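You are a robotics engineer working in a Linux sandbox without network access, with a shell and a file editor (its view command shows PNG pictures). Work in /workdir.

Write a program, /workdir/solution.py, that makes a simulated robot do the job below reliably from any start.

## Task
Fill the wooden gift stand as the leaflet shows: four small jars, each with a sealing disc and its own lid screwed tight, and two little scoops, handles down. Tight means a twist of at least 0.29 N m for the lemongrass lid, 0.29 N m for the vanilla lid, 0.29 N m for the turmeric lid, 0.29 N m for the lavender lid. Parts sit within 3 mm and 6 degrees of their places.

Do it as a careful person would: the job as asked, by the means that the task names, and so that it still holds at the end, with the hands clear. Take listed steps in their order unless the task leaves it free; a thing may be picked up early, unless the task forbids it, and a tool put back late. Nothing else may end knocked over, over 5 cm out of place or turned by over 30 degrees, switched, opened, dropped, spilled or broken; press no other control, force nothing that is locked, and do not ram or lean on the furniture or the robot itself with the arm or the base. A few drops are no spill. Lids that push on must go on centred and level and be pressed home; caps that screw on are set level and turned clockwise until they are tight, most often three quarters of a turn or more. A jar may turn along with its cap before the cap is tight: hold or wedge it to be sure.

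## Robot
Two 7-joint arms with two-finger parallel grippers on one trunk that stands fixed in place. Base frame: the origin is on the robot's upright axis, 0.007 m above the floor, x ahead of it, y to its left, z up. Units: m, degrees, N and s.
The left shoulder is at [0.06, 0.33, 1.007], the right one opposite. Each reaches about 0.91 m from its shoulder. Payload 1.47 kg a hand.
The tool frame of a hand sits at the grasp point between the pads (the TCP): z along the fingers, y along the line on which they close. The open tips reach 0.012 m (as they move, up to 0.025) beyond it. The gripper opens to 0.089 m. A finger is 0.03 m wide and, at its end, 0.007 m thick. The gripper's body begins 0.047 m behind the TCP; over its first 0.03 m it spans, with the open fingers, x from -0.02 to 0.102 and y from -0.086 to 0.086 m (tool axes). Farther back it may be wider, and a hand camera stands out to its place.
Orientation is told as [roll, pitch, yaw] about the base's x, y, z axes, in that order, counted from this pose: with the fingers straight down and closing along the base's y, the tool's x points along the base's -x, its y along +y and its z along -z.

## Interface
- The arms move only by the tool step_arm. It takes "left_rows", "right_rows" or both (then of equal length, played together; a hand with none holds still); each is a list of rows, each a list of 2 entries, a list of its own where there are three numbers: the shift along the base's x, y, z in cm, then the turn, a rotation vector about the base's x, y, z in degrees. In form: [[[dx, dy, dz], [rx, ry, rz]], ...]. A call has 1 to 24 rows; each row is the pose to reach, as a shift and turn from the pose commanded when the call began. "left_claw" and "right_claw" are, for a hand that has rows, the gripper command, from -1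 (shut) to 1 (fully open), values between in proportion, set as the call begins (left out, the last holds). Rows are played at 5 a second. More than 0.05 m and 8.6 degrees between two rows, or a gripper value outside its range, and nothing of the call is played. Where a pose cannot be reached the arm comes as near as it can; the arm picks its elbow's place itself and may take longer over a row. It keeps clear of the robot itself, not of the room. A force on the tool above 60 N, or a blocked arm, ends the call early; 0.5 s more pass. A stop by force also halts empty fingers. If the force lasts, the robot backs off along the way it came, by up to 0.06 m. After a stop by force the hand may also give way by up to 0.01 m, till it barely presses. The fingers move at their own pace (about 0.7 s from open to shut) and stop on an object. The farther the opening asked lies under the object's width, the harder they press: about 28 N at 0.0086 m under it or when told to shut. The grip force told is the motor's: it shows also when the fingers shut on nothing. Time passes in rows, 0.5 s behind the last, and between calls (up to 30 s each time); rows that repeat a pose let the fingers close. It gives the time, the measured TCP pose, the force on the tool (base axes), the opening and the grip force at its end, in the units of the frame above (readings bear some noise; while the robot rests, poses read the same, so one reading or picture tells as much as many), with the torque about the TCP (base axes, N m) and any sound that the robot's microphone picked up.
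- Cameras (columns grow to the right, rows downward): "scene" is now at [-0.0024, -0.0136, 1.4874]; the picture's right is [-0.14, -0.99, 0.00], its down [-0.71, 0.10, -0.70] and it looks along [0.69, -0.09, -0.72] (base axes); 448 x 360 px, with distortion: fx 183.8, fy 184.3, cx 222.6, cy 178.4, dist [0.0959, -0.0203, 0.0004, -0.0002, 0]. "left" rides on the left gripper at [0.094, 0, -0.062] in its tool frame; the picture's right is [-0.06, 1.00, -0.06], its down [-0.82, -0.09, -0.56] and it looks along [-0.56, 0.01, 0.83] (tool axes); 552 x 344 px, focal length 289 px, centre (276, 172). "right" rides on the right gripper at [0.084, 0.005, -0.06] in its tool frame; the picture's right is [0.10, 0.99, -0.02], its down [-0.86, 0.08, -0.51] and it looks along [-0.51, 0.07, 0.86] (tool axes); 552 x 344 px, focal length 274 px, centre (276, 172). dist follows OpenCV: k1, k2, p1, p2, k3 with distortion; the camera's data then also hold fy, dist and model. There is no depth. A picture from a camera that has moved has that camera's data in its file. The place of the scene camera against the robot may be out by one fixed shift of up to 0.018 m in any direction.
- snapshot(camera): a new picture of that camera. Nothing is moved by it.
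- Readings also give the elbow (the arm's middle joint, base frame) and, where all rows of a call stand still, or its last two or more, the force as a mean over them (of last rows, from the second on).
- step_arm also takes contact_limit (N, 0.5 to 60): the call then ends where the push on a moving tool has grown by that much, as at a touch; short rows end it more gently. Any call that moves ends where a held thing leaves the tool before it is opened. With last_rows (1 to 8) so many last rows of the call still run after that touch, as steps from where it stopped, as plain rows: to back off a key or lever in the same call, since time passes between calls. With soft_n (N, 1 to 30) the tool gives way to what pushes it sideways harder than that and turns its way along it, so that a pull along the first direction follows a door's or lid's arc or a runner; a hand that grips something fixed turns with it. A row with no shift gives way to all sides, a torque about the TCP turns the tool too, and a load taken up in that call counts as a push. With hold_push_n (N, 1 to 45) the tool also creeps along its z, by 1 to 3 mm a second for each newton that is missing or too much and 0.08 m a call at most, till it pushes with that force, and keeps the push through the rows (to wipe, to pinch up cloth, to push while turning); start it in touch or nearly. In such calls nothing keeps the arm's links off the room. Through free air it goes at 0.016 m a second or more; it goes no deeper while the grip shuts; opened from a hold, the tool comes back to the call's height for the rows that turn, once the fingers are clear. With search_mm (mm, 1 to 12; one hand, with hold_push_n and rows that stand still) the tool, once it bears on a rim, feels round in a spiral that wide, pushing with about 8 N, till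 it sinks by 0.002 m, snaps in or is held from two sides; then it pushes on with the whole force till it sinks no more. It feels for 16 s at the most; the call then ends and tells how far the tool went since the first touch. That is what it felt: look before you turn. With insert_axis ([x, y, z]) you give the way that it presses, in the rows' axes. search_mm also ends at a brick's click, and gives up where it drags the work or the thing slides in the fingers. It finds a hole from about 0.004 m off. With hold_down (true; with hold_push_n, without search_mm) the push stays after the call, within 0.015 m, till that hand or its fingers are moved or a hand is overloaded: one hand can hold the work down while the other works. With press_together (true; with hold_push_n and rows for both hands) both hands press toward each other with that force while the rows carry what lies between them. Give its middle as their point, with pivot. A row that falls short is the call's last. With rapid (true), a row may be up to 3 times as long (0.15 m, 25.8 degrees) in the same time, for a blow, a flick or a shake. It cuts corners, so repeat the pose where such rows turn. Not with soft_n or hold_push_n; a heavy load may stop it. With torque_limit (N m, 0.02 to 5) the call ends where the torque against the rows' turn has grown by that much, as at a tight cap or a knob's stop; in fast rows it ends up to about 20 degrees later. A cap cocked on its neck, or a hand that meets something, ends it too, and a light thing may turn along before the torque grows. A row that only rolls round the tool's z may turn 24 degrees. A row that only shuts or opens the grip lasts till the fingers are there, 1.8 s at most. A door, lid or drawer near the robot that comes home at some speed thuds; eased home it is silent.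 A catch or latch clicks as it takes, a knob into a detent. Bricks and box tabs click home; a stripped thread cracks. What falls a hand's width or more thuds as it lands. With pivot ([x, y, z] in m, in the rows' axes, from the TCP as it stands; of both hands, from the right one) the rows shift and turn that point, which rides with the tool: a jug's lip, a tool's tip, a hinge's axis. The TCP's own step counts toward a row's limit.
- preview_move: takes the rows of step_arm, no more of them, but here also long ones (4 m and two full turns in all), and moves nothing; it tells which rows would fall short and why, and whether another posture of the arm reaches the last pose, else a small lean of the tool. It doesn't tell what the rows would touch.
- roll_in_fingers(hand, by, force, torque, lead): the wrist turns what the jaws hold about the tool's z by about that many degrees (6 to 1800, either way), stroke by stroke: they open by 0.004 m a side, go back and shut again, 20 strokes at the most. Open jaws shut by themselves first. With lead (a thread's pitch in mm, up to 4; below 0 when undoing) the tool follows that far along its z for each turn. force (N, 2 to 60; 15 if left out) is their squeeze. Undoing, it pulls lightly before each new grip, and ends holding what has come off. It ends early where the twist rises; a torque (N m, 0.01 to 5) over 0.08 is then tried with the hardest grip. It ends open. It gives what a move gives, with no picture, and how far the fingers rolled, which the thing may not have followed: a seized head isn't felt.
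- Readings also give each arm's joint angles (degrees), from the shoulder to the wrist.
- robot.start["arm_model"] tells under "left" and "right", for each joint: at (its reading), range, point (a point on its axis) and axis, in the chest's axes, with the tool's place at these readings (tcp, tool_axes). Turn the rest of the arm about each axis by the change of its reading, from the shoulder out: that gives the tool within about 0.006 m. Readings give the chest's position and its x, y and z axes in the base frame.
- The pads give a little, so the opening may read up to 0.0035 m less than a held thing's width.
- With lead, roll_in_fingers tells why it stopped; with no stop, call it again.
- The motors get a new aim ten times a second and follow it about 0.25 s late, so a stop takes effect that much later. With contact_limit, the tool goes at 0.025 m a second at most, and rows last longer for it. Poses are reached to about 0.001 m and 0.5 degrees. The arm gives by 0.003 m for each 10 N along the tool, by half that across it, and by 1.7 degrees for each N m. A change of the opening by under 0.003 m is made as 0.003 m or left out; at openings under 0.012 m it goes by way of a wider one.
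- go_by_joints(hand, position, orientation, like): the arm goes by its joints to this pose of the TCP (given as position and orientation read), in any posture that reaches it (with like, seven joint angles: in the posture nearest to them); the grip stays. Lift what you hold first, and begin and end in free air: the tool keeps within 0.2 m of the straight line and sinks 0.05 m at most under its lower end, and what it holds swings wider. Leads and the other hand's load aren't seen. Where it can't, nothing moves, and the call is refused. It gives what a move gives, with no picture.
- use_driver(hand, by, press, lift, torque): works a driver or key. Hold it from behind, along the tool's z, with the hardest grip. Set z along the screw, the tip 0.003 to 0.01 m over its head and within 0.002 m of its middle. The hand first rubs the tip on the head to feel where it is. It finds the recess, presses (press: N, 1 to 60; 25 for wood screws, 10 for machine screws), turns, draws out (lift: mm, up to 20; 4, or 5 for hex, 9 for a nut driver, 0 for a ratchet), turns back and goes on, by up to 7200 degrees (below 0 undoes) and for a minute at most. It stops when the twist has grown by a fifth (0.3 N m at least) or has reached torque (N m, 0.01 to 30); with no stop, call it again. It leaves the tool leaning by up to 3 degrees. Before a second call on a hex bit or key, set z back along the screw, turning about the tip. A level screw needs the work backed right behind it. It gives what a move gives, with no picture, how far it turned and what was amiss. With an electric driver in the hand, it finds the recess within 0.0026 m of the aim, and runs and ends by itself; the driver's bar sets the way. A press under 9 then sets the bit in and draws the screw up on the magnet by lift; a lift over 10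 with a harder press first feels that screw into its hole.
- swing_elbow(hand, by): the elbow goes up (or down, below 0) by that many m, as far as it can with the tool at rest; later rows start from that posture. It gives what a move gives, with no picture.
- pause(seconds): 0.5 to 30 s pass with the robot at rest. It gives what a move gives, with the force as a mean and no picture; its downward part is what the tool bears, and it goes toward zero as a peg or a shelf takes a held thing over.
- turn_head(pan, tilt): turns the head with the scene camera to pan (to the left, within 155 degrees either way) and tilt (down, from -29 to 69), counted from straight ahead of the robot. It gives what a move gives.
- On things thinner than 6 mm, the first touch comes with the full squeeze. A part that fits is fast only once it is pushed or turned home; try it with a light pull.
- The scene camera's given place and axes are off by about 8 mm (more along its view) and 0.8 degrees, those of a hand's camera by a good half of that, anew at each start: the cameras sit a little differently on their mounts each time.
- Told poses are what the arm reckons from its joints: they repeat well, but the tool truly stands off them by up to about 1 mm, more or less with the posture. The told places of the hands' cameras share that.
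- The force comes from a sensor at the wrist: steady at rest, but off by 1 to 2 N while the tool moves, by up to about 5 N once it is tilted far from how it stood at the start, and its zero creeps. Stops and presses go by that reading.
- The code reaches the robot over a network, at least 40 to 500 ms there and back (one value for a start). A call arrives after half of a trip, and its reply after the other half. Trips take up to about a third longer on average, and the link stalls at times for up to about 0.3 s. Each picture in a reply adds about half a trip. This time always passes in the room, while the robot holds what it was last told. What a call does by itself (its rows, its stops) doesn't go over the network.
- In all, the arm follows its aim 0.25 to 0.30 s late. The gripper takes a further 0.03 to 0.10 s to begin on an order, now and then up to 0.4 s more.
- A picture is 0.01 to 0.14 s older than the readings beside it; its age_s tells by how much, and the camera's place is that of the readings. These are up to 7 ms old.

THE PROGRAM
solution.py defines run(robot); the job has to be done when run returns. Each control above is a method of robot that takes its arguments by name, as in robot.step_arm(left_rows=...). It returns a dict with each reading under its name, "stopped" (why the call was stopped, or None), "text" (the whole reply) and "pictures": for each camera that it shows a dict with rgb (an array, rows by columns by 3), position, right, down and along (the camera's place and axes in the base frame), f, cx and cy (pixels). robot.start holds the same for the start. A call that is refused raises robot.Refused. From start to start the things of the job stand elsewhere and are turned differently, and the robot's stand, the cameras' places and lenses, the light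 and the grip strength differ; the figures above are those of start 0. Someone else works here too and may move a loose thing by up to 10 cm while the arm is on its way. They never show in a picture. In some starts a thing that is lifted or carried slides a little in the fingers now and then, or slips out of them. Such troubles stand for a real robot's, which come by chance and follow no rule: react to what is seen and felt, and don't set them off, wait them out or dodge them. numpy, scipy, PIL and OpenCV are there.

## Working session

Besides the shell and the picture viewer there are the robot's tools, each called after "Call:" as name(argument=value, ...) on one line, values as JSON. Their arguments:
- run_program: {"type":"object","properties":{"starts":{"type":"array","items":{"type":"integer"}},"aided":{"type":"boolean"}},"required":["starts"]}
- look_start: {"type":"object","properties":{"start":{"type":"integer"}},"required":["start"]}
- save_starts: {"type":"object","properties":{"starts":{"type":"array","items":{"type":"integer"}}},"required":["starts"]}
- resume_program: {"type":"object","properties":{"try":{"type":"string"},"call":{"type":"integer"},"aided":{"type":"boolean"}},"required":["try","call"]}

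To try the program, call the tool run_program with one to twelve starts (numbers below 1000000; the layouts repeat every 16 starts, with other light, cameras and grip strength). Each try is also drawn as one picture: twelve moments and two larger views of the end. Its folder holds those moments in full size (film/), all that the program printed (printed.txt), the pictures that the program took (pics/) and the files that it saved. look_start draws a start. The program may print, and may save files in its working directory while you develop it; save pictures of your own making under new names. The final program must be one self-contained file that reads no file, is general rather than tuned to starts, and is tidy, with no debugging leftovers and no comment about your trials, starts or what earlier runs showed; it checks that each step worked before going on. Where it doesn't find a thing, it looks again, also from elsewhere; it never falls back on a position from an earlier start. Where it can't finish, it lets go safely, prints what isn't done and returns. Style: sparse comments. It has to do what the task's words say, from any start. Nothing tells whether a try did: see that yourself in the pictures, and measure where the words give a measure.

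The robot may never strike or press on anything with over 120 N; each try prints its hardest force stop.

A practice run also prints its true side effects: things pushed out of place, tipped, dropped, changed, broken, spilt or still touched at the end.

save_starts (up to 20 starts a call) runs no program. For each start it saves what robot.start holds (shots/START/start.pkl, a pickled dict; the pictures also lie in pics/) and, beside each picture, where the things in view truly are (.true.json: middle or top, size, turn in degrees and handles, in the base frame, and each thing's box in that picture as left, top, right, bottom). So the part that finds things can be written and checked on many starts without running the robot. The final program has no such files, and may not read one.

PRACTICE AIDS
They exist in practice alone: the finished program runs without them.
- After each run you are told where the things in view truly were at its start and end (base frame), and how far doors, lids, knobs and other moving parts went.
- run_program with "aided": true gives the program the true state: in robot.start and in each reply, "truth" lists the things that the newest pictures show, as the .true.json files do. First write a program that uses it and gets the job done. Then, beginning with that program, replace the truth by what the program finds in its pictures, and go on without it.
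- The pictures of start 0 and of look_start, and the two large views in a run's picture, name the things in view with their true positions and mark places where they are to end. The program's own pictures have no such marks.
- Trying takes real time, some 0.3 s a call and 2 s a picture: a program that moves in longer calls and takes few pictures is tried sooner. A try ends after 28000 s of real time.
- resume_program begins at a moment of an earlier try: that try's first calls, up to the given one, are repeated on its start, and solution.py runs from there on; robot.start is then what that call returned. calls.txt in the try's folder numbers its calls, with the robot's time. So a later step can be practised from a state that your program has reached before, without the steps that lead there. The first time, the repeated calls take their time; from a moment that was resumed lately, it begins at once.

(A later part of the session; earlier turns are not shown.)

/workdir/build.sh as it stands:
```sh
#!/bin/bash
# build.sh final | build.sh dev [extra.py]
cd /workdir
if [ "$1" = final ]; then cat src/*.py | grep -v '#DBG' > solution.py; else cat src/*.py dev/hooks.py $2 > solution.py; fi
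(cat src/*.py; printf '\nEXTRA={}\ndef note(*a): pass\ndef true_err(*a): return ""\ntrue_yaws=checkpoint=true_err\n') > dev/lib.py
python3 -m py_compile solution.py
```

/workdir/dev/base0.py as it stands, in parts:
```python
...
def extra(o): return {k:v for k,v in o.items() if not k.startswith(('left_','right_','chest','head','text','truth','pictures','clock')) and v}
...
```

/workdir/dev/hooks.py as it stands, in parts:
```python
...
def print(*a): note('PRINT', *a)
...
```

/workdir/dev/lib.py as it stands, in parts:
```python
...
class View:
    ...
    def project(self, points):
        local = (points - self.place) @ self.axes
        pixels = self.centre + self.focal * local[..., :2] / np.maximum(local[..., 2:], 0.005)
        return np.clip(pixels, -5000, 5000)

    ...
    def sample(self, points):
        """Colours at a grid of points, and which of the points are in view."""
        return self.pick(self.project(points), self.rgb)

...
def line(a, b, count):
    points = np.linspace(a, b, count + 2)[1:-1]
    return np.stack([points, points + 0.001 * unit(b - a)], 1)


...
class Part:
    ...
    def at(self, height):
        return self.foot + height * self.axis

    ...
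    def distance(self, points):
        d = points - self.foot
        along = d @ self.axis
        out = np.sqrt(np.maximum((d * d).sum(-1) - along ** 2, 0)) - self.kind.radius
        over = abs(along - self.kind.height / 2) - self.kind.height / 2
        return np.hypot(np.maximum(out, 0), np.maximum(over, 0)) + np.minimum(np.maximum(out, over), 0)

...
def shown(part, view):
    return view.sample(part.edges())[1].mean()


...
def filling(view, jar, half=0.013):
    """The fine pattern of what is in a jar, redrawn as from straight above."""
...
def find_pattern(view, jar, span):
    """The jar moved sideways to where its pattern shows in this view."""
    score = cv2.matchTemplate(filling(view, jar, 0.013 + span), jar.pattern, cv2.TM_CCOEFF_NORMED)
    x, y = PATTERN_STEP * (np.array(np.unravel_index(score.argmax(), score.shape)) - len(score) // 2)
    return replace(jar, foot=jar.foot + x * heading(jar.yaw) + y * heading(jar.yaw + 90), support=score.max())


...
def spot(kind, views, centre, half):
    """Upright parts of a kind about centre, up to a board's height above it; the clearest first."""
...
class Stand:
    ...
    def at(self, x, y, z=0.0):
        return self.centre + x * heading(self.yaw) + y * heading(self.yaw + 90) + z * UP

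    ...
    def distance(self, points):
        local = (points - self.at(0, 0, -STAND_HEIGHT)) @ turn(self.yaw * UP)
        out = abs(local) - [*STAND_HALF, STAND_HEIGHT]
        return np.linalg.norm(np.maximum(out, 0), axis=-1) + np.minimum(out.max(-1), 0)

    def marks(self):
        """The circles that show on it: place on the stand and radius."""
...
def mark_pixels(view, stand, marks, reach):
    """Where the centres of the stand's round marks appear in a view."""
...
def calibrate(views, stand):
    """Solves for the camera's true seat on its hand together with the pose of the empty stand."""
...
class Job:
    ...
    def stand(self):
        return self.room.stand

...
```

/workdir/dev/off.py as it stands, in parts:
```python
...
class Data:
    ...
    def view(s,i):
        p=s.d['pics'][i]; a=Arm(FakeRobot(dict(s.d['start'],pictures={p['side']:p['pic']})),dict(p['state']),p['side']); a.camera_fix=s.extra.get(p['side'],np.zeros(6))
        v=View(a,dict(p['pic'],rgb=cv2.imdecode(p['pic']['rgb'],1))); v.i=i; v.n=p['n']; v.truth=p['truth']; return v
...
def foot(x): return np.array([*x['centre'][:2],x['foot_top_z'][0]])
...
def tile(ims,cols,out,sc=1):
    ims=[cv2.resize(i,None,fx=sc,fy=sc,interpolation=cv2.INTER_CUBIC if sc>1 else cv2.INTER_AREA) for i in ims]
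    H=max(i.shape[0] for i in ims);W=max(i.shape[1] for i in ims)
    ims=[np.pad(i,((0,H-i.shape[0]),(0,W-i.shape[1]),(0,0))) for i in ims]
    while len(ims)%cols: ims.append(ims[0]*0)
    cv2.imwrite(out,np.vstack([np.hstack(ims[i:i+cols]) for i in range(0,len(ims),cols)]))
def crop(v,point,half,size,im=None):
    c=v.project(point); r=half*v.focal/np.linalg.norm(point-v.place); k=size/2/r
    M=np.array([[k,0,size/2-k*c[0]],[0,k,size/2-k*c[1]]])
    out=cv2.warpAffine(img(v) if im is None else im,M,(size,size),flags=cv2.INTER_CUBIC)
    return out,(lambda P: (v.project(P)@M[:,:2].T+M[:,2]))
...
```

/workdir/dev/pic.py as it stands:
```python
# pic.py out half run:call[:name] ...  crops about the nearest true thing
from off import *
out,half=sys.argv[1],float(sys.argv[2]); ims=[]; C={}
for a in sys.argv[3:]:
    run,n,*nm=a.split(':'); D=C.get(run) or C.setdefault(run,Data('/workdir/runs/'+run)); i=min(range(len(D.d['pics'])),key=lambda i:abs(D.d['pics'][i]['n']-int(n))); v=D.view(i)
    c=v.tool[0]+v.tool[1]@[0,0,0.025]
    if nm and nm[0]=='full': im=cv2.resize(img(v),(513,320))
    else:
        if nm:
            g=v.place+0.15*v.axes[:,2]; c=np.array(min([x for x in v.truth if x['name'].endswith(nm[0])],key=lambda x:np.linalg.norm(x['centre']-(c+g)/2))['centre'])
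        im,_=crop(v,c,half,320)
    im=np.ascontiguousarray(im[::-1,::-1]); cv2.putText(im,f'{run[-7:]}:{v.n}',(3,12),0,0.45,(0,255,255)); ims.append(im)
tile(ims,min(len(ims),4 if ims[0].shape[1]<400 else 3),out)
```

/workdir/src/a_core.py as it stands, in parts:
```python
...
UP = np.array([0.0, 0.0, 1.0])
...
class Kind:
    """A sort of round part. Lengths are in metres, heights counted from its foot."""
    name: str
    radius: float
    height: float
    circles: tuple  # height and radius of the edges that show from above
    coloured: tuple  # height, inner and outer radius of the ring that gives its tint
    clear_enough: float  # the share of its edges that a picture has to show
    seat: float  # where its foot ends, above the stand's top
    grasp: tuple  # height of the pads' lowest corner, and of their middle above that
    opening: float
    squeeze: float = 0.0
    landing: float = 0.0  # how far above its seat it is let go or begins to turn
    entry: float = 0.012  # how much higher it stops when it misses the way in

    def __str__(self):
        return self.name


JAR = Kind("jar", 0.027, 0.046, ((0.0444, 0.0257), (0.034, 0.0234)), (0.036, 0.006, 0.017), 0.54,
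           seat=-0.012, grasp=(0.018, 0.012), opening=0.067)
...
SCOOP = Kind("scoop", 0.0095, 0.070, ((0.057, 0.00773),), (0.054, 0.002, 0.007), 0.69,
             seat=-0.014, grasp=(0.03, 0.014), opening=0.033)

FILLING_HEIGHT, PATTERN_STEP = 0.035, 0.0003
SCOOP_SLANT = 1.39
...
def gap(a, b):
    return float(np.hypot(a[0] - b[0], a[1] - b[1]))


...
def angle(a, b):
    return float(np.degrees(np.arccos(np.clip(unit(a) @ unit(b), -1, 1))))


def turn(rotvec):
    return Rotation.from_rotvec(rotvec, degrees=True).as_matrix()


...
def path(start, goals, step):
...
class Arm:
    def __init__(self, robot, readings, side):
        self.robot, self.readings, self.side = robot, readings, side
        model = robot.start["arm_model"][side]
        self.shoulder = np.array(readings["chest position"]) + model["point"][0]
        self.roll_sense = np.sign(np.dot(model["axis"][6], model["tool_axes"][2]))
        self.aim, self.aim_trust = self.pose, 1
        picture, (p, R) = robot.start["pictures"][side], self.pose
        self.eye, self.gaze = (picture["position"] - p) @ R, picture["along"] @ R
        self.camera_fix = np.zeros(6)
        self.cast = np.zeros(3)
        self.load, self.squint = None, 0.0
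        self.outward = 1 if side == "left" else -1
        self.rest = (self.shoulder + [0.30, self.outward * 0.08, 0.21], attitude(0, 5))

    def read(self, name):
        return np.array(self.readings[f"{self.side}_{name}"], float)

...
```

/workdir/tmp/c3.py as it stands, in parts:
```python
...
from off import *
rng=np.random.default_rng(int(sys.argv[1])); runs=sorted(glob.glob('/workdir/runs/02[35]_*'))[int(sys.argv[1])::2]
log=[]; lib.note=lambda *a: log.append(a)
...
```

```bash
cd /workdir && grep calib runs/025_start32/log.txt runs/023_start27/log.txt runs/023_start18/log.txt | cut -c1-170; cd dev; python3 pic.py ../tmp/a.png 0.05 025_start32:57:full 025_start32:59:full 025_start32:61:full 025_start32:107:full 025_start32:109:full 023_start27:$(grep -m1 "survey jar" ../runs/023_start27/log.txt | tr -d '[]' | cut -d' ' -f1):full
```

```text
runs/025_start32/log.txt:[20] calib 70 [-0.0049  0.0042 -0.0001 -0.1469 -0.1589 -0.2703 -0.0085  0.0036 -0.0073  0.8921] 0.1057
runs/025_start32/log.txt:[36] calib 68 [-0.002  -0.0042 -0.0039 -0.2431  0.5175  0.5773 -0.0002 -0.0014 -0.0009 -1.1912] 0.2340
runs/023_start27/log.txt:[20] calib 70 [ 0.0039  0.0063 -0.005   0.0582 -0.0038  0.3099 -0.0047 -0.0054  0.0035 -1.3854] 0.0500
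runs/023_start27/log.txt:[35] calib 70 [-0.0052 -0.0043 -0.0019 -0.5283  0.3725  0.1546  0.0001 -0.0001 -0.0004  0.2656] 0.0697
runs/023_start18/log.txt:[20] calib 70 [-0.0006 -0.0029 -0.0065 -0.0323  0.2462 -0.3292  0.0032 -0.0045 -0.0044 -0.6574] 0.0794
runs/023_start18/log.txt:[36] calib 70 [-0.0051 -0.0015 -0.0015 -0.3222  0.3622 -0.741   0.0004 -0.001  -0.     -0.1255] 0.0863
```

View /workdir/tmp/a.png

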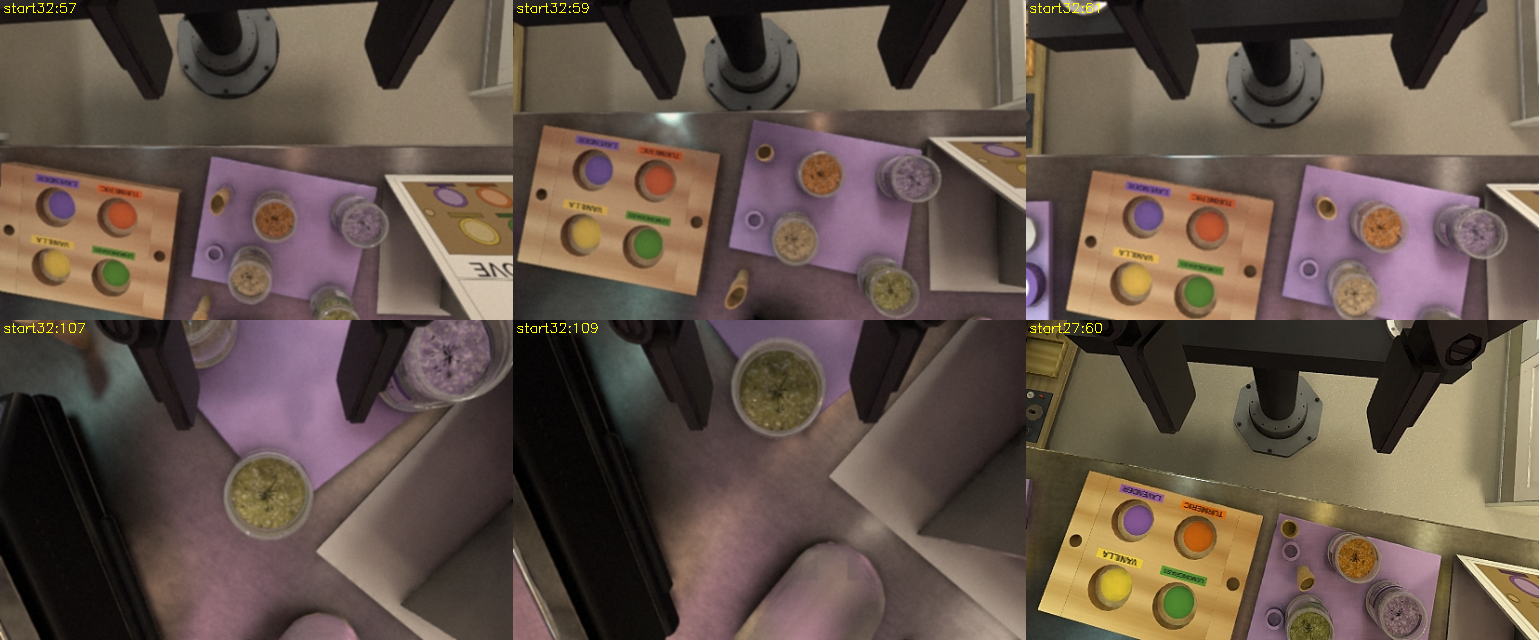

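```bash
cd /workdir && grep -H calib runs/02[035]_*/log.txt | awk '$NF>0.15{print $1,$NF}'; cat > tmp/c4.py <<'E'
import sys,re,time; sys.path.insert(0,'/workdir/dev')
from off import *
lib.note=print
for r in sys.argv[1:]:
    D=Data(r); ns=[int(x) for x in re.findall(r'\[(\d+)\] calib',open(r+'/log.txt').read())]
    old=D.extra.pop('left'); views=[D.view(i) for i,p in enumerate(D.d['pics']) if ns[0]<p['n']<=ns[1]]
    fix,m=calibrate(views,D.stand); print(old,fix,m,D.stand)
    D.extra['left']=fix; D.extra['stand']=(m.centre,m.yaw); pickle.dump(D.d,open(r+'/data.pkl','wb'))
E
python3 tmp/c4.py runs/025_start32
```

```text
runs/020_start15/log.txt:[35] 0.1527
runs/020_start3/log.txt:[20] 0.3291
runs/025_start32/log.txt:[36] 0.2340
runs/025_start35/log.txt:[20] 0.7007
runs/025_start35/log.txt:[37] 0.6551
runs/025_start35/log.txt:[54] 0.7186
runs/025_start40/log.txt:[36] 0.2055
calib 68 [-0.0021 -0.0042 -0.0039 -0.2449  0.5211  0.5767 -0.      0.      0.      0.0002] 0.23803549494610365
[-0.002  -0.0042 -0.0039 -0.2431  0.5175  0.5773] [-0.0021 -0.0042 -0.0039 -0.2449  0.5211  0.5767] Stand(centre=array([ 0.5593, -0.0798,  0.9098]), yaw=np.float64(-102.29890272741527), sites={}, filled=set()) Stand(centre=array([ 0.5593, -0.0798,  0.9098]), yaw=np.float64(-102.29907713987177), sites={}, filled=set())
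```

```bash
cd /workdir && cat > tmp/c5.py <<'E'
import sys,re,time; sys.path.insert(0,'/workdir/dev')
from off import *
for r,k in (('runs/025_start32',1),('runs/025_start40',1),('runs/020_start3',0)):
    D=Data(r); ns=[6]+[int(x) for x in re.findall(r'\[(\d+)\] calib',open(r+'/log.txt').read())]
    views=[D.view(i) for i,p in enumerate(D.d['pics']) if ns[k]<p['n']<=ns[k+1]]
    fix,m=calibrate(views,D.stand); T=[x for x in D.truth if 'stand' in x['name']][0]; print(r,fix,m.centre,m.yaw,T['centre'],T['yaw'],views[0].focal)
    for v in views:
        f=mark_pixels(v,m,m.marks(),0.002); e=np.array([p-v.project(m.at(*k)) for _,k,p in f]); P=np.array([p for _,_,p in f]); P-=P.mean(0)
        z=P@[1,1j]; w=(e-e.mean(0))@[1,1j]; s=(w@z.conj())/(z@z.conj())
        print(' ',v.n,D.d['pics'][v.i]['pic']['age_s'],np.round(e.mean(0),2),f'scale {100*s.real:.2f}% rot {np.degrees(s.imag):.2f} rest {abs(w-s*z).mean():.2f}',np.round(v.arm.read('joint angles')))
E
python3 tmp/c5.py
```

```text
runs/025_start32 [-0.002  -0.0042 -0.0039 -0.244   0.5176  0.5736] [ 0.5593 -0.0798  0.9098] -102.2957401307579 [0.559, -0.079, 0.902] -101.0 269.5
  24 0.038 [-0.24 -0.03] scale -0.02% rot 0.02 rest 0.08 [24.  6. 15. 97. -1. 50. -0.]
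  26 0.031 [0.47 0.09] scale -0.11% rot 0.09 rest 0.18 [ 24.  -5.   9. 126.  57.  24. -73.]
  28 0.025 [0.33 0.11] scale 0.02% rot 0.10 rest 0.14 [ 16.   5.  27. 106. -22.  46.  66.]
  30 0.041 [-0.28 -0.34] scale 0.01% rot -0.08 rest 0.34 [18. 21. 23. 76. -8. 76. 95.]
  32 0.025 [-0.26 -0.05] scale 0.01% rot -0.05 rest 0.17 [ 19.  36.  34.  60. -20.  81.   8.]
  34 0.032 [ 0.2  -0.21] scale 0.02% rot 0.05 rest 0.12 [-14.  12.  53. 102.   4.  45. -55.]
  36 0.015 [-0.24  0.57] scale 0.21% rot -0.09 rest 0.19 [ 14.  34.  48.  66. -27.  83. -77.]
runs/025_start40 [ 0.0014  0.0019 -0.0002  0.0586  0.3674  0.0631] [0.5504 0.0707 0.9097] -86.95377447965627 [0.55, 0.069, 0.902] -86.0 238.6
  24 0.028 [-0.23  0.14] scale -0.13% rot 0.04 rest 0.08 [ 22. -10.   7. 115.   1.  47.   1.]
  26 0.039 [0.3  0.02] scale 0.13% rot 0.08 rest 0.08 [  3. -25.  31. 145. -32.  16.  56.]
  28 0.037 [ 0.29 -0.07] scale -0.07% rot -0.04 rest 0.10 [  4.  -9.  28. 121. -14.  43.  62.]
  30 0.05 [-0.26 -0.31] scale -0.27% rot -0.21 rest 0.21 [-0.  7. 24. 95. -3. 71. 91.]
  32 0.029 [-0.31  0.11] scale 0.15% rot -0.05 rest 0.15 [  3.  20.  34.  83. -12.  76.   9.]
  34 0.025 [ 0.4 -0.2] scale 0.11% rot 0.14 rest 0.12 [ -5. -13.  28. 125.  28.  45. -70.]
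  36 0.041 [-0.26  0.29] scale 0.16% rot 0.05 rest 0.27 [  0.   1.  34. 103.  -1.  69. -88.]
runs/020_start3 [-0.0032  0.0038 -0.002  -0.7066  0.0058  0.7877] [0.6523 0.076  0.9083] -87.17644406780197 [0.652, 0.076, 0.9] -87.0 236.7
  8 0.086 [-0.07 -0.03] scale -0.01% rot 0.00 rest 0.07 [  8.  31.  37.  67. -23.  60.   9.]
  10 0.114 [0.14 0.01] scale 0.03% rot 0.01 rest 0.08 [-33.  25.  68. 111.  -1.  16. -30.]
  12 0.086 [ 0.01 -0.01] scale 0.02% rot -0.01 rest 0.08 [ -6.  36.  53.  76. -21.  54. -41.]
  14 0.115 [-0.07 -0.07] scale 0.05% rot 0.05 rest 0.14 [ 13.  42.  50.  57. -36.  77. -75.]
  16 0.093 [-0.09  0.02] scale -0.07% rot 0.01 rest 0.08 [ 12.  40.  36.  59. -26.  67.  10.]
  18 0.1 [ 0.21 -0.04] scale 0.09% rot -0.02 rest 0.08 [ 16.  24.  25.  83. -29.  52.  67.]
  20 0.084 [-0.16  0.11] scale -0.13% rot -0.00 rest 0.14 [ 17.  34.  21.  59. -12.  76.  96.]
```

```bash
cd /workdir && sed -i 's/FILLING_HEIGHT, PATTERN_STEP = 0.035,/FILLING_HEIGHT, PATTERN_STEP = 0.0338,/' src/a_core.py && ./build.sh dev && cat > dev/trip.py <<'E'
# survey triplets of a run: (side, centre, views)
import re
from off import *
def triplets(r):
    D=Data(r)
    if 'left' not in D.extra: return
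    P=D.d['pics']; st=D.stand; i=14; seen=set()
    while i<len(P)-2:
        vs=P[i:i+3]; side=vs[0]['side']; o=1 if side=='left' else -1
        def aim(p):
            q=p['pic']; return np.array(q['position'])+np.array(q['along'])*(st.table+.03-q['position'][2])/q['along'][2]
        c=[aim(p)-[x,o*y,.03] for p,(x,y) in zip(vs,((-.02,.04),(.03,0),(-.03,-.05)))]
        if all(p['side']==side for p in vs) and np.ptp(c,axis=0).max()<.012:
            views=[D.view(k) for k in range(i,i+3)]
            for v in views: v.arm.cast=D.extra[side+'cast']
            yield D,side,np.mean(c,0),views; i+=3
        else: i+=1
def truths(views):
    out=[]
    for v in views:
        out+=[x for x in v.truth if not any(x['name']==y['name'] and np.linalg.norm(np.subtract(x['centre'],y['centre']))<.003 for y in out)]
    return out
E
cat > tmp/j2.py <<'E'
import sys,re,time; sys.path.insert(0,'/workdir/dev')
from trip import *
runs=sorted(glob.glob('/workdir/runs/02[35]_*'))[int(sys.argv[1])::2]
object.__setattr__(JAR,'clear_enough',0.4); object.__setattr__(SCOOP,'clear_enough',0.5)
out=[]
for r in runs:
  for D,side,c,views in triplets(r):
    if side!='left': continue
    for kind in (JAR,SCOOP):
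      T=[x for x in truths(views) if x['name'].startswith('small' if kind is JAR else 'little')]
      for p in spot(kind,views,c,0.26):
        if D.stand.distance(p.at(.002))<.002: continue
        t=min(T,key=lambda x:gap(x['centre'],p.foot),default=None); ok=bool(t) and gap(t['centre'],p.foot)<.012 and t['tilt']<5
        if t and not ok and gap(t['centre'],p.foot)<.04: continue
        f=[0,0]
        if kind is JAR:
            a,b=sorted(views,key=lambda v:angle(v.place-p.top,UP)-100*shown(p,v))[:2]; pat=filling(a,p)
            f=[find_pattern(b,replace(p,pattern=pat),.0021).support,np.median(abs(pat))]
        out.append((r[-2:],views[-1].n,kind.name,ok,p.support,*f,sum(shown(p,v)>.8 for v in views),gap(p.foot,c),*(p.foot-D.stand.centre+[0,0,.018]),*p.tint,1000*np.linalg.norm(p.foot-foot(t)) if ok else 0))
pickle.dump(out,open(f'/workdir/tmp/j2_{sys.argv[1]}.pkl','wb'))
E
time (python3 tmp/j2.py 0 & python3 tmp/j2.py 1; wait); cat > tmp/j3.py <<'E'
import numpy as np,pickle
R=sum((pickle.load(open(f'/workdir/tmp/j2_{k}.pkl','rb')) for k in (0,1)),[])
np.set_printoptions(precision=2,suppress=True,linewidth=200)
for k in ('jar','scoop'):
  for ok in (1,0):
    for nv in ((0,1),(2,3)):
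      a=np.array([r[4:] for r in R if r[2]==k and r[3]==ok and r[7] in nv],float)
      if len(a): print(k,ok,nv,len(a),*np.percentile(a,[0,3,50,97,100],axis=0).T[[0,1,2,11] if k=='jar' else [0,8,9,11]])
E
python3 tmp/j3.py
```

```text
jar 1 (0, 1) 6 [0.55 0.55 0.58 0.66 0.67] [0.06 0.13 0.71 0.79 0.79] [0.21 0.21 0.29 0.4  0.41] [ 0.97  0.98  2.14 12.3  13.69]
jar 1 (2, 3) 122 [0.6  0.61 0.76 0.86 0.89] [0.67 0.7  0.79 0.89 0.89] [0.2  0.21 0.33 0.5  0.55] [ 0.23  0.46  1.81  9.37 13.91]
jar 0 (0, 1) 22 [0.4  0.4  0.43 0.52 0.54] [0.1  0.14 0.31 0.73 0.74] [0.01 0.01 0.06 0.38 0.41] [0. 0. 0. 0. 0.]
jar 0 (2, 3) 101 [0.4  0.4  0.46 0.62 0.69] [0.01 0.03 0.45 0.91 0.95] [0.01 0.02 0.09 0.6  0.8 ] [0. 0. 0. 0. 0.]
scoop 1 (0, 1) 3 [0.54 0.55 0.75 0.92 0.94] [0.28 0.29 0.35 0.38 0.38] [0.46 0.46 0.5  0.65 0.65] [ 0.91  1.59 12.26 14.49 14.63]
scoop 1 (2, 3) 101 [0.68 0.76 0.93 0.96 0.97] [0.2  0.23 0.32 0.45 0.62] [0.3  0.34 0.51 0.82 0.99] [0.18 0.39 1.11 3.77 4.58]
scoop 0 (0, 1) 6 [0.5  0.51 0.57 0.61 0.61] [-0.    0.    0.05  0.06  0.06] [0.16 0.16 0.21 0.27 0.27] [0. 0. 0. 0. 0.]
scoop 0 (2, 3) 30 [0.5  0.51 0.57 0.73 0.8 ] [-0.06 -0.04  0.12  0.81  0.83] [0.15 0.16 0.3  0.72 0.73] [0. 0. 0. 0. 0.]
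real	3m16.378s
user	5m0.489s
sys	0m2.980s
```

```bash
cd /workdir && cat >> tmp/j3.py <<'E'
print()
for r in R:
    if not r[3] and (r[2]=='jar' and r[5]>.5 and r[6]>.14 or r[2]=='scoop' and r[4]>.62) or r[3] and r[7]>1 and r[-1]>7: print(*r[:4],np.array(r[4:],float))
E
python3 tmp/j3.py | sed -n '10,$p'
```

```text
19 68 scoop False [ 0.63  0.    0.    2.    0.17  0.25  0.27  0.01  0.05  0.28 -0.04  0.  ]
24 55 scoop False [ 0.8   0.    0.    2.    0.18  0.18  0.29 -0.04  0.04  0.15 -0.02  0.  ]
27 60 jar True [ 0.7   0.78  0.55  2.    0.14  0.05  0.2   0.    0.08  0.6  -0.63  7.48]
32 55 jar True [ 0.63  0.78  0.25  3.    0.12  0.1   0.33 -0.    0.1   0.51 -0.43 11.64]
32 61 jar True [ 0.6   0.79  0.21  3.    0.14  0.04  0.23 -0.    0.18  0.39 -0.25 13.91]
32 104 jar True [ 0.6   0.78  0.25  3.    0.11  0.1   0.33  0.    0.1   0.53 -0.37  9.2 ]
32 126 jar True [ 0.65  0.83  0.25  3.    0.11  0.1   0.33 -0.    0.1   0.51 -0.43 10.66]
32 126 jar True [ 0.63  0.81  0.2   3.    0.06  0.04  0.22  0.    0.17  0.4  -0.16  8.73]
34 338 jar False [ 0.6   0.87  0.43  3.    0.22  0.01 -0.27 -0.    0.07 -0.02  0.34  0.  ]
36 174 jar False [ 0.46  0.61  0.27  2.    0.3   0.33  0.53 -0.    0.2   0.25 -0.33  0.  ]
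36 174 scoop False [ 0.65  0.    0.    2.    0.29  0.31  0.54  0.    0.21  0.38 -0.25  0.  ]
36 186 jar False [ 0.54  0.89  0.41  3.    0.25  0.01 -0.17 -0.   -0.   -0.08  0.22  0.  ]
36 192 jar False [ 0.61  0.78  0.4   3.    0.12  0.01 -0.17 -0.   -0.02 -0.09  0.22  0.  ]
36 192 jar False [ 0.61  0.82  0.37  3.    0.18  0.02 -0.23  0.    0.02 -0.12  0.18  0.  ]
36 192 jar False [ 0.56  0.79  0.37  3.    0.25  0.03 -0.3   0.    0.01 -0.05  0.18  0.  ]
38 322 scoop False [ 0.63  0.    0.    3.    0.26  0.18  0.12  0.    0.83  0.6  -0.34  0.  ]
38 334 jar False [ 0.42  0.74  0.26  2.    0.25 -0.02 -0.17 -0.    0.05 -0.04  0.35  0.  ]
38 340 jar False [ 0.5   0.9   0.25  2.    0.12 -0.02 -0.17 -0.    0.06 -0.06  0.35  0.  ]
40 173 jar False [ 0.55  0.9   0.29  3.    0.24  0.03 -0.16 -0.    0.02 -0.07  0.31  0.  ]
40 179 jar False [ 0.57  0.93  0.32  3.    0.2   0.03 -0.25 -0.    0.01 -0.14  0.25  0.  ]
40 179 jar False [ 0.52  0.9   0.32  3.    0.26  0.02 -0.31  0.   -0.   -0.11  0.28  0.  ]
40 179 jar False [ 0.5   0.92  0.34  3.    0.12  0.03 -0.17 -0.    0.   -0.11  0.26  0.  ]
43 327 jar False [ 0.56  0.95  0.32  3.    0.23  0.03 -0.28 -0.    0.06 -0.08  0.28  0.  ]
18 61 jar True [ 0.7   0.8   0.34  3.    0.12  0.02  0.24 -0.    0.28 -0.04 -0.64  9.66]
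18 61 jar True [ 0.68  0.85  0.38  2.    0.21  0.07  0.32  0.    0.58  0.91 -0.43  8.11]
37 304 scoop False [ 0.7   0.    0.    3.    0.11  0.18  0.27  0.01 -0.03  0.17 -0.25  0.  ]
37 322 jar False [ 0.45  0.54  0.29  2.    0.23  0.03 -0.15  0.   -0.   -0.03  0.28  0.  ]
37 328 jar False [ 0.54  0.57  0.27  1.    0.27  0.04 -0.32  0.    0.08  0.07  0.27  0.  ]
37 328 jar False [ 0.51  0.62  0.31  3.    0.12  0.03 -0.16  0.   -0.01 -0.03  0.35  0.  ]
39 308 scoop False [ 0.72  0.    0.    3.    0.14  0.21  0.27  0.01  0.05  0.19 -0.3   0.  ]
39 308 scoop False [ 0.62  0.    0.    3.    0.13  0.21  0.25  0.    0.06  0.21 -0.53  0.  ]
39 314 jar False [ 0.44  0.53  0.47  3.    0.24  0.21  0.15 -0.    0.03  0.04 -0.39  0.  ]
39 314 jar False [ 0.41  0.59  0.35  3.    0.28  0.21  0.1   0.    0.96  0.39 -0.31  0.  ]
39 332 jar False [ 0.55  0.84  0.34  3.    0.27  0.04 -0.32  0.    0.06 -0.03  0.26  0.  ]
39 332 jar False [ 0.55  0.82  0.36  3.    0.21  0.05 -0.25  0.   -0.01 -0.01  0.37  0.  ]
41 57 jar True [ 0.74  0.89  0.39  3.    0.09  0.07  0.31 -0.    0.26  0.04 -0.64  8.23]
41 313 scoop False [ 0.64  0.    0.    3.    0.11  0.19  0.26  0.01  0.04  0.2  -0.09  0.  ]
41 319 scoop False [ 0.63  0.    0.    3.    0.14  0.19  0.26  0.01  0.02  0.18 -0.15  0.  ]
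41 331 jar False [ 0.46  0.7   0.38  2.    0.25  0.05 -0.16  0.01  0.05  0.75  0.2   0.  ]
41 337 jar False [ 0.54  0.77  0.36  3.    0.14  0.06 -0.17  0.    0.04  0.2   0.1   0.  ]
41 337 jar False [ 0.47  0.88  0.39  3.    0.19  0.07 -0.23 -0.   -0.   -0.04  0.32  0.  ]
47 326 jar False [ 0.63  0.85  0.44  3.    0.19  0.04 -0.24 -0.01  0.01 -0.01  0.37  0.  ]
```

```bash
cd /workdir && cat > tmp/d1.py <<'E'
import sys; sys.path.insert(0,'/workdir/dev')
from trip import *
cases=[]; ims=[]
for r in sorted(glob.glob('/workdir/runs/025_*')):
    D=Data(r); first=truths([D.view(i) for i in range(0,24)])
    for side,a,b,c,yaw,filled in D.extra.get('sweeps',[]):
        views=[D.view(i) for i in range(a,b)]; st=Stand(c,yaw)
        for x in truths(views):
            k=x['name'].split()[-1]
            if k not in (('jar','scoop') if side=='left' else ('disc','lid')) or x['name'].startswith(('glass','shea','flour')): continue
            if any(y['name']==x['name'] and np.linalg.norm(np.subtract(x['centre'],y['centre']))<.004 for y in first): continue
            loc=(np.array(x['centre'])-st.at(0,0,-.018))@turn(yaw*UP)
            if k=='jar' and x['tilt']<2 and abs(abs(loc[:2])-.0425).max()<.003: continue
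            v=min(views,key=lambda v:gap(v.place,x['centre'])); im,_=crop(v,np.array(x['centre']),.06,150)
            cv2.putText(im,f"{len(cases)} s{r[-2:]} t{x['tilt']} z{1000*loc[2]:.0f}",(2,11),0,.38,(0,255,255)); ims.append((k,im))
            cases.append((r,side,a,b,k,x))
pickle.dump(cases,open('/workdir/tmp/fallen.pkl','wb'))
tile([im for k,im in sorted(ims,key=lambda t:t[0])],10,'/workdir/tmp/a.png')
E
python3 tmp/d1.py
```

```text
(no output)
```

View /workdir/tmp/a.png

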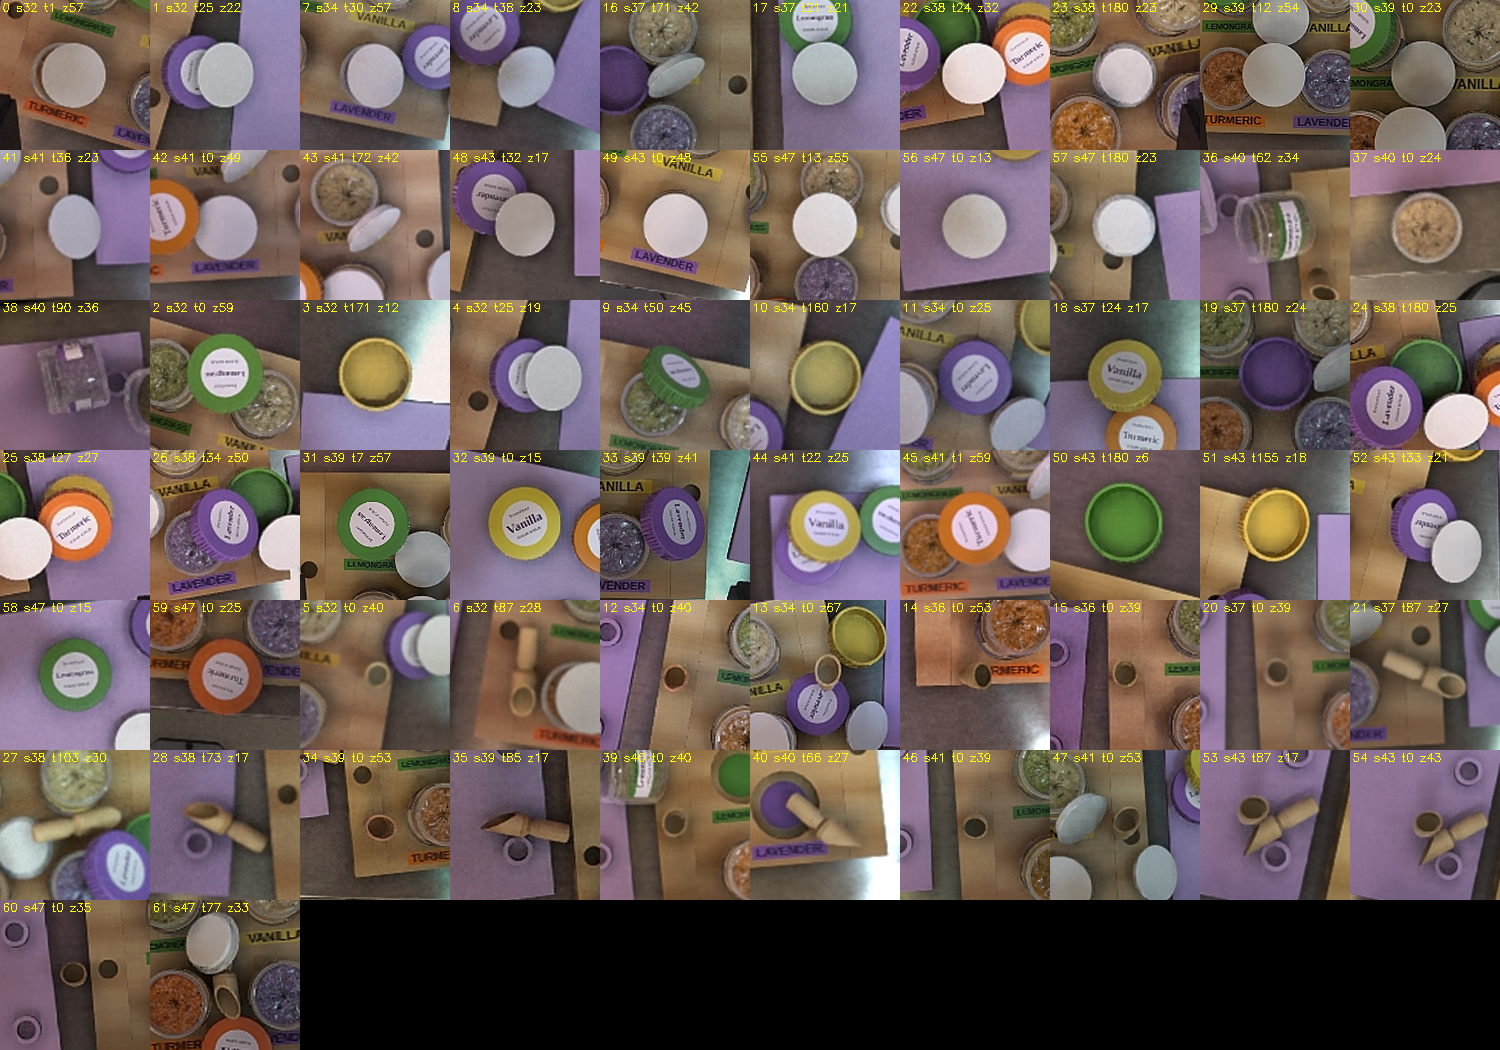

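```bash
cd /workdir && cat > tmp/d2.py <<'E'
import sys; sys.path.insert(0,'/workdir/dev')
from trip import *
cases=pickle.load(open('/workdir/tmp/fallen.pkl','rb')); ims=[]
for k in (36,38,21,53,35):
    r,side,a,b,kind,x=cases[k]; D=Data(r); views=sorted([D.view(i) for i in range(a,b)],key=lambda v:gap(v.place,x['centre']))
    for v in views[:1]+views[4:5]:
        s=np.arange(-150,150)*.0003; X,Y=np.meshgrid(s,s,indexing='ij'); c,_=v.sample(np.array(x['centre'])+np.stack([X,Y,0*X],-1))
        im=np.ascontiguousarray(np.clip(c*1.3,0,255).astype(np.uint8)[...,::-1])
        for t in range(-40,41,10): cv2.line(im,(150+round(t/.3),0),(150+round(t/.3),6),(0,255,255)); cv2.line(im,(0,150+round(t/.3)),(6,150+round(t/.3)),(0,255,255))
        ims.append(im)
    print(k,x)
tile(ims[::2]+ims[1::2],5,'/workdir/tmp/a.png')
E
python3 tmp/d2.py | cut -c1-190
```

```text
36 {'name': 'small lemongrass jar', 'centre': [0.591, 0.21, 0.926], 'size': [0.054, 0.054, 0.046], 'yaw': 180.0, 'tilt': 62, 'foot_top_z': [0.888, 0.964]}
38 {'name': 'small lavender jar', 'centre': [0.611, 0.283, 0.928], 'size': [0.054, 0.054, 0.046], 'yaw': 10.0, 'tilt': 90, 'foot_top_z': [0.897, 0.958]}
21 {'name': 'little wooden scoop', 'centre': [0.596, -0.152, 0.925], 'size': [0.019, 0.019, 0.07], 'yaw': 155.0, 'tilt': 87, 'foot_top_z': [0.913, 0.937]}
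53 {'name': 'little wooden scoop', 'centre': [0.589, 0.091, 0.921], 'size': [0.019, 0.019, 0.07], 'yaw': 52.0, 'tilt': 87, 'foot_top_z': [0.908, 0.934]}
35 {'name': 'little wooden scoop', 'centre': [0.623, -0.001, 0.92], 'size': [0.019, 0.019, 0.07], 'yaw': 15.0, 'tilt': 85, 'foot_top_z': [0.906, 0.934]}
```

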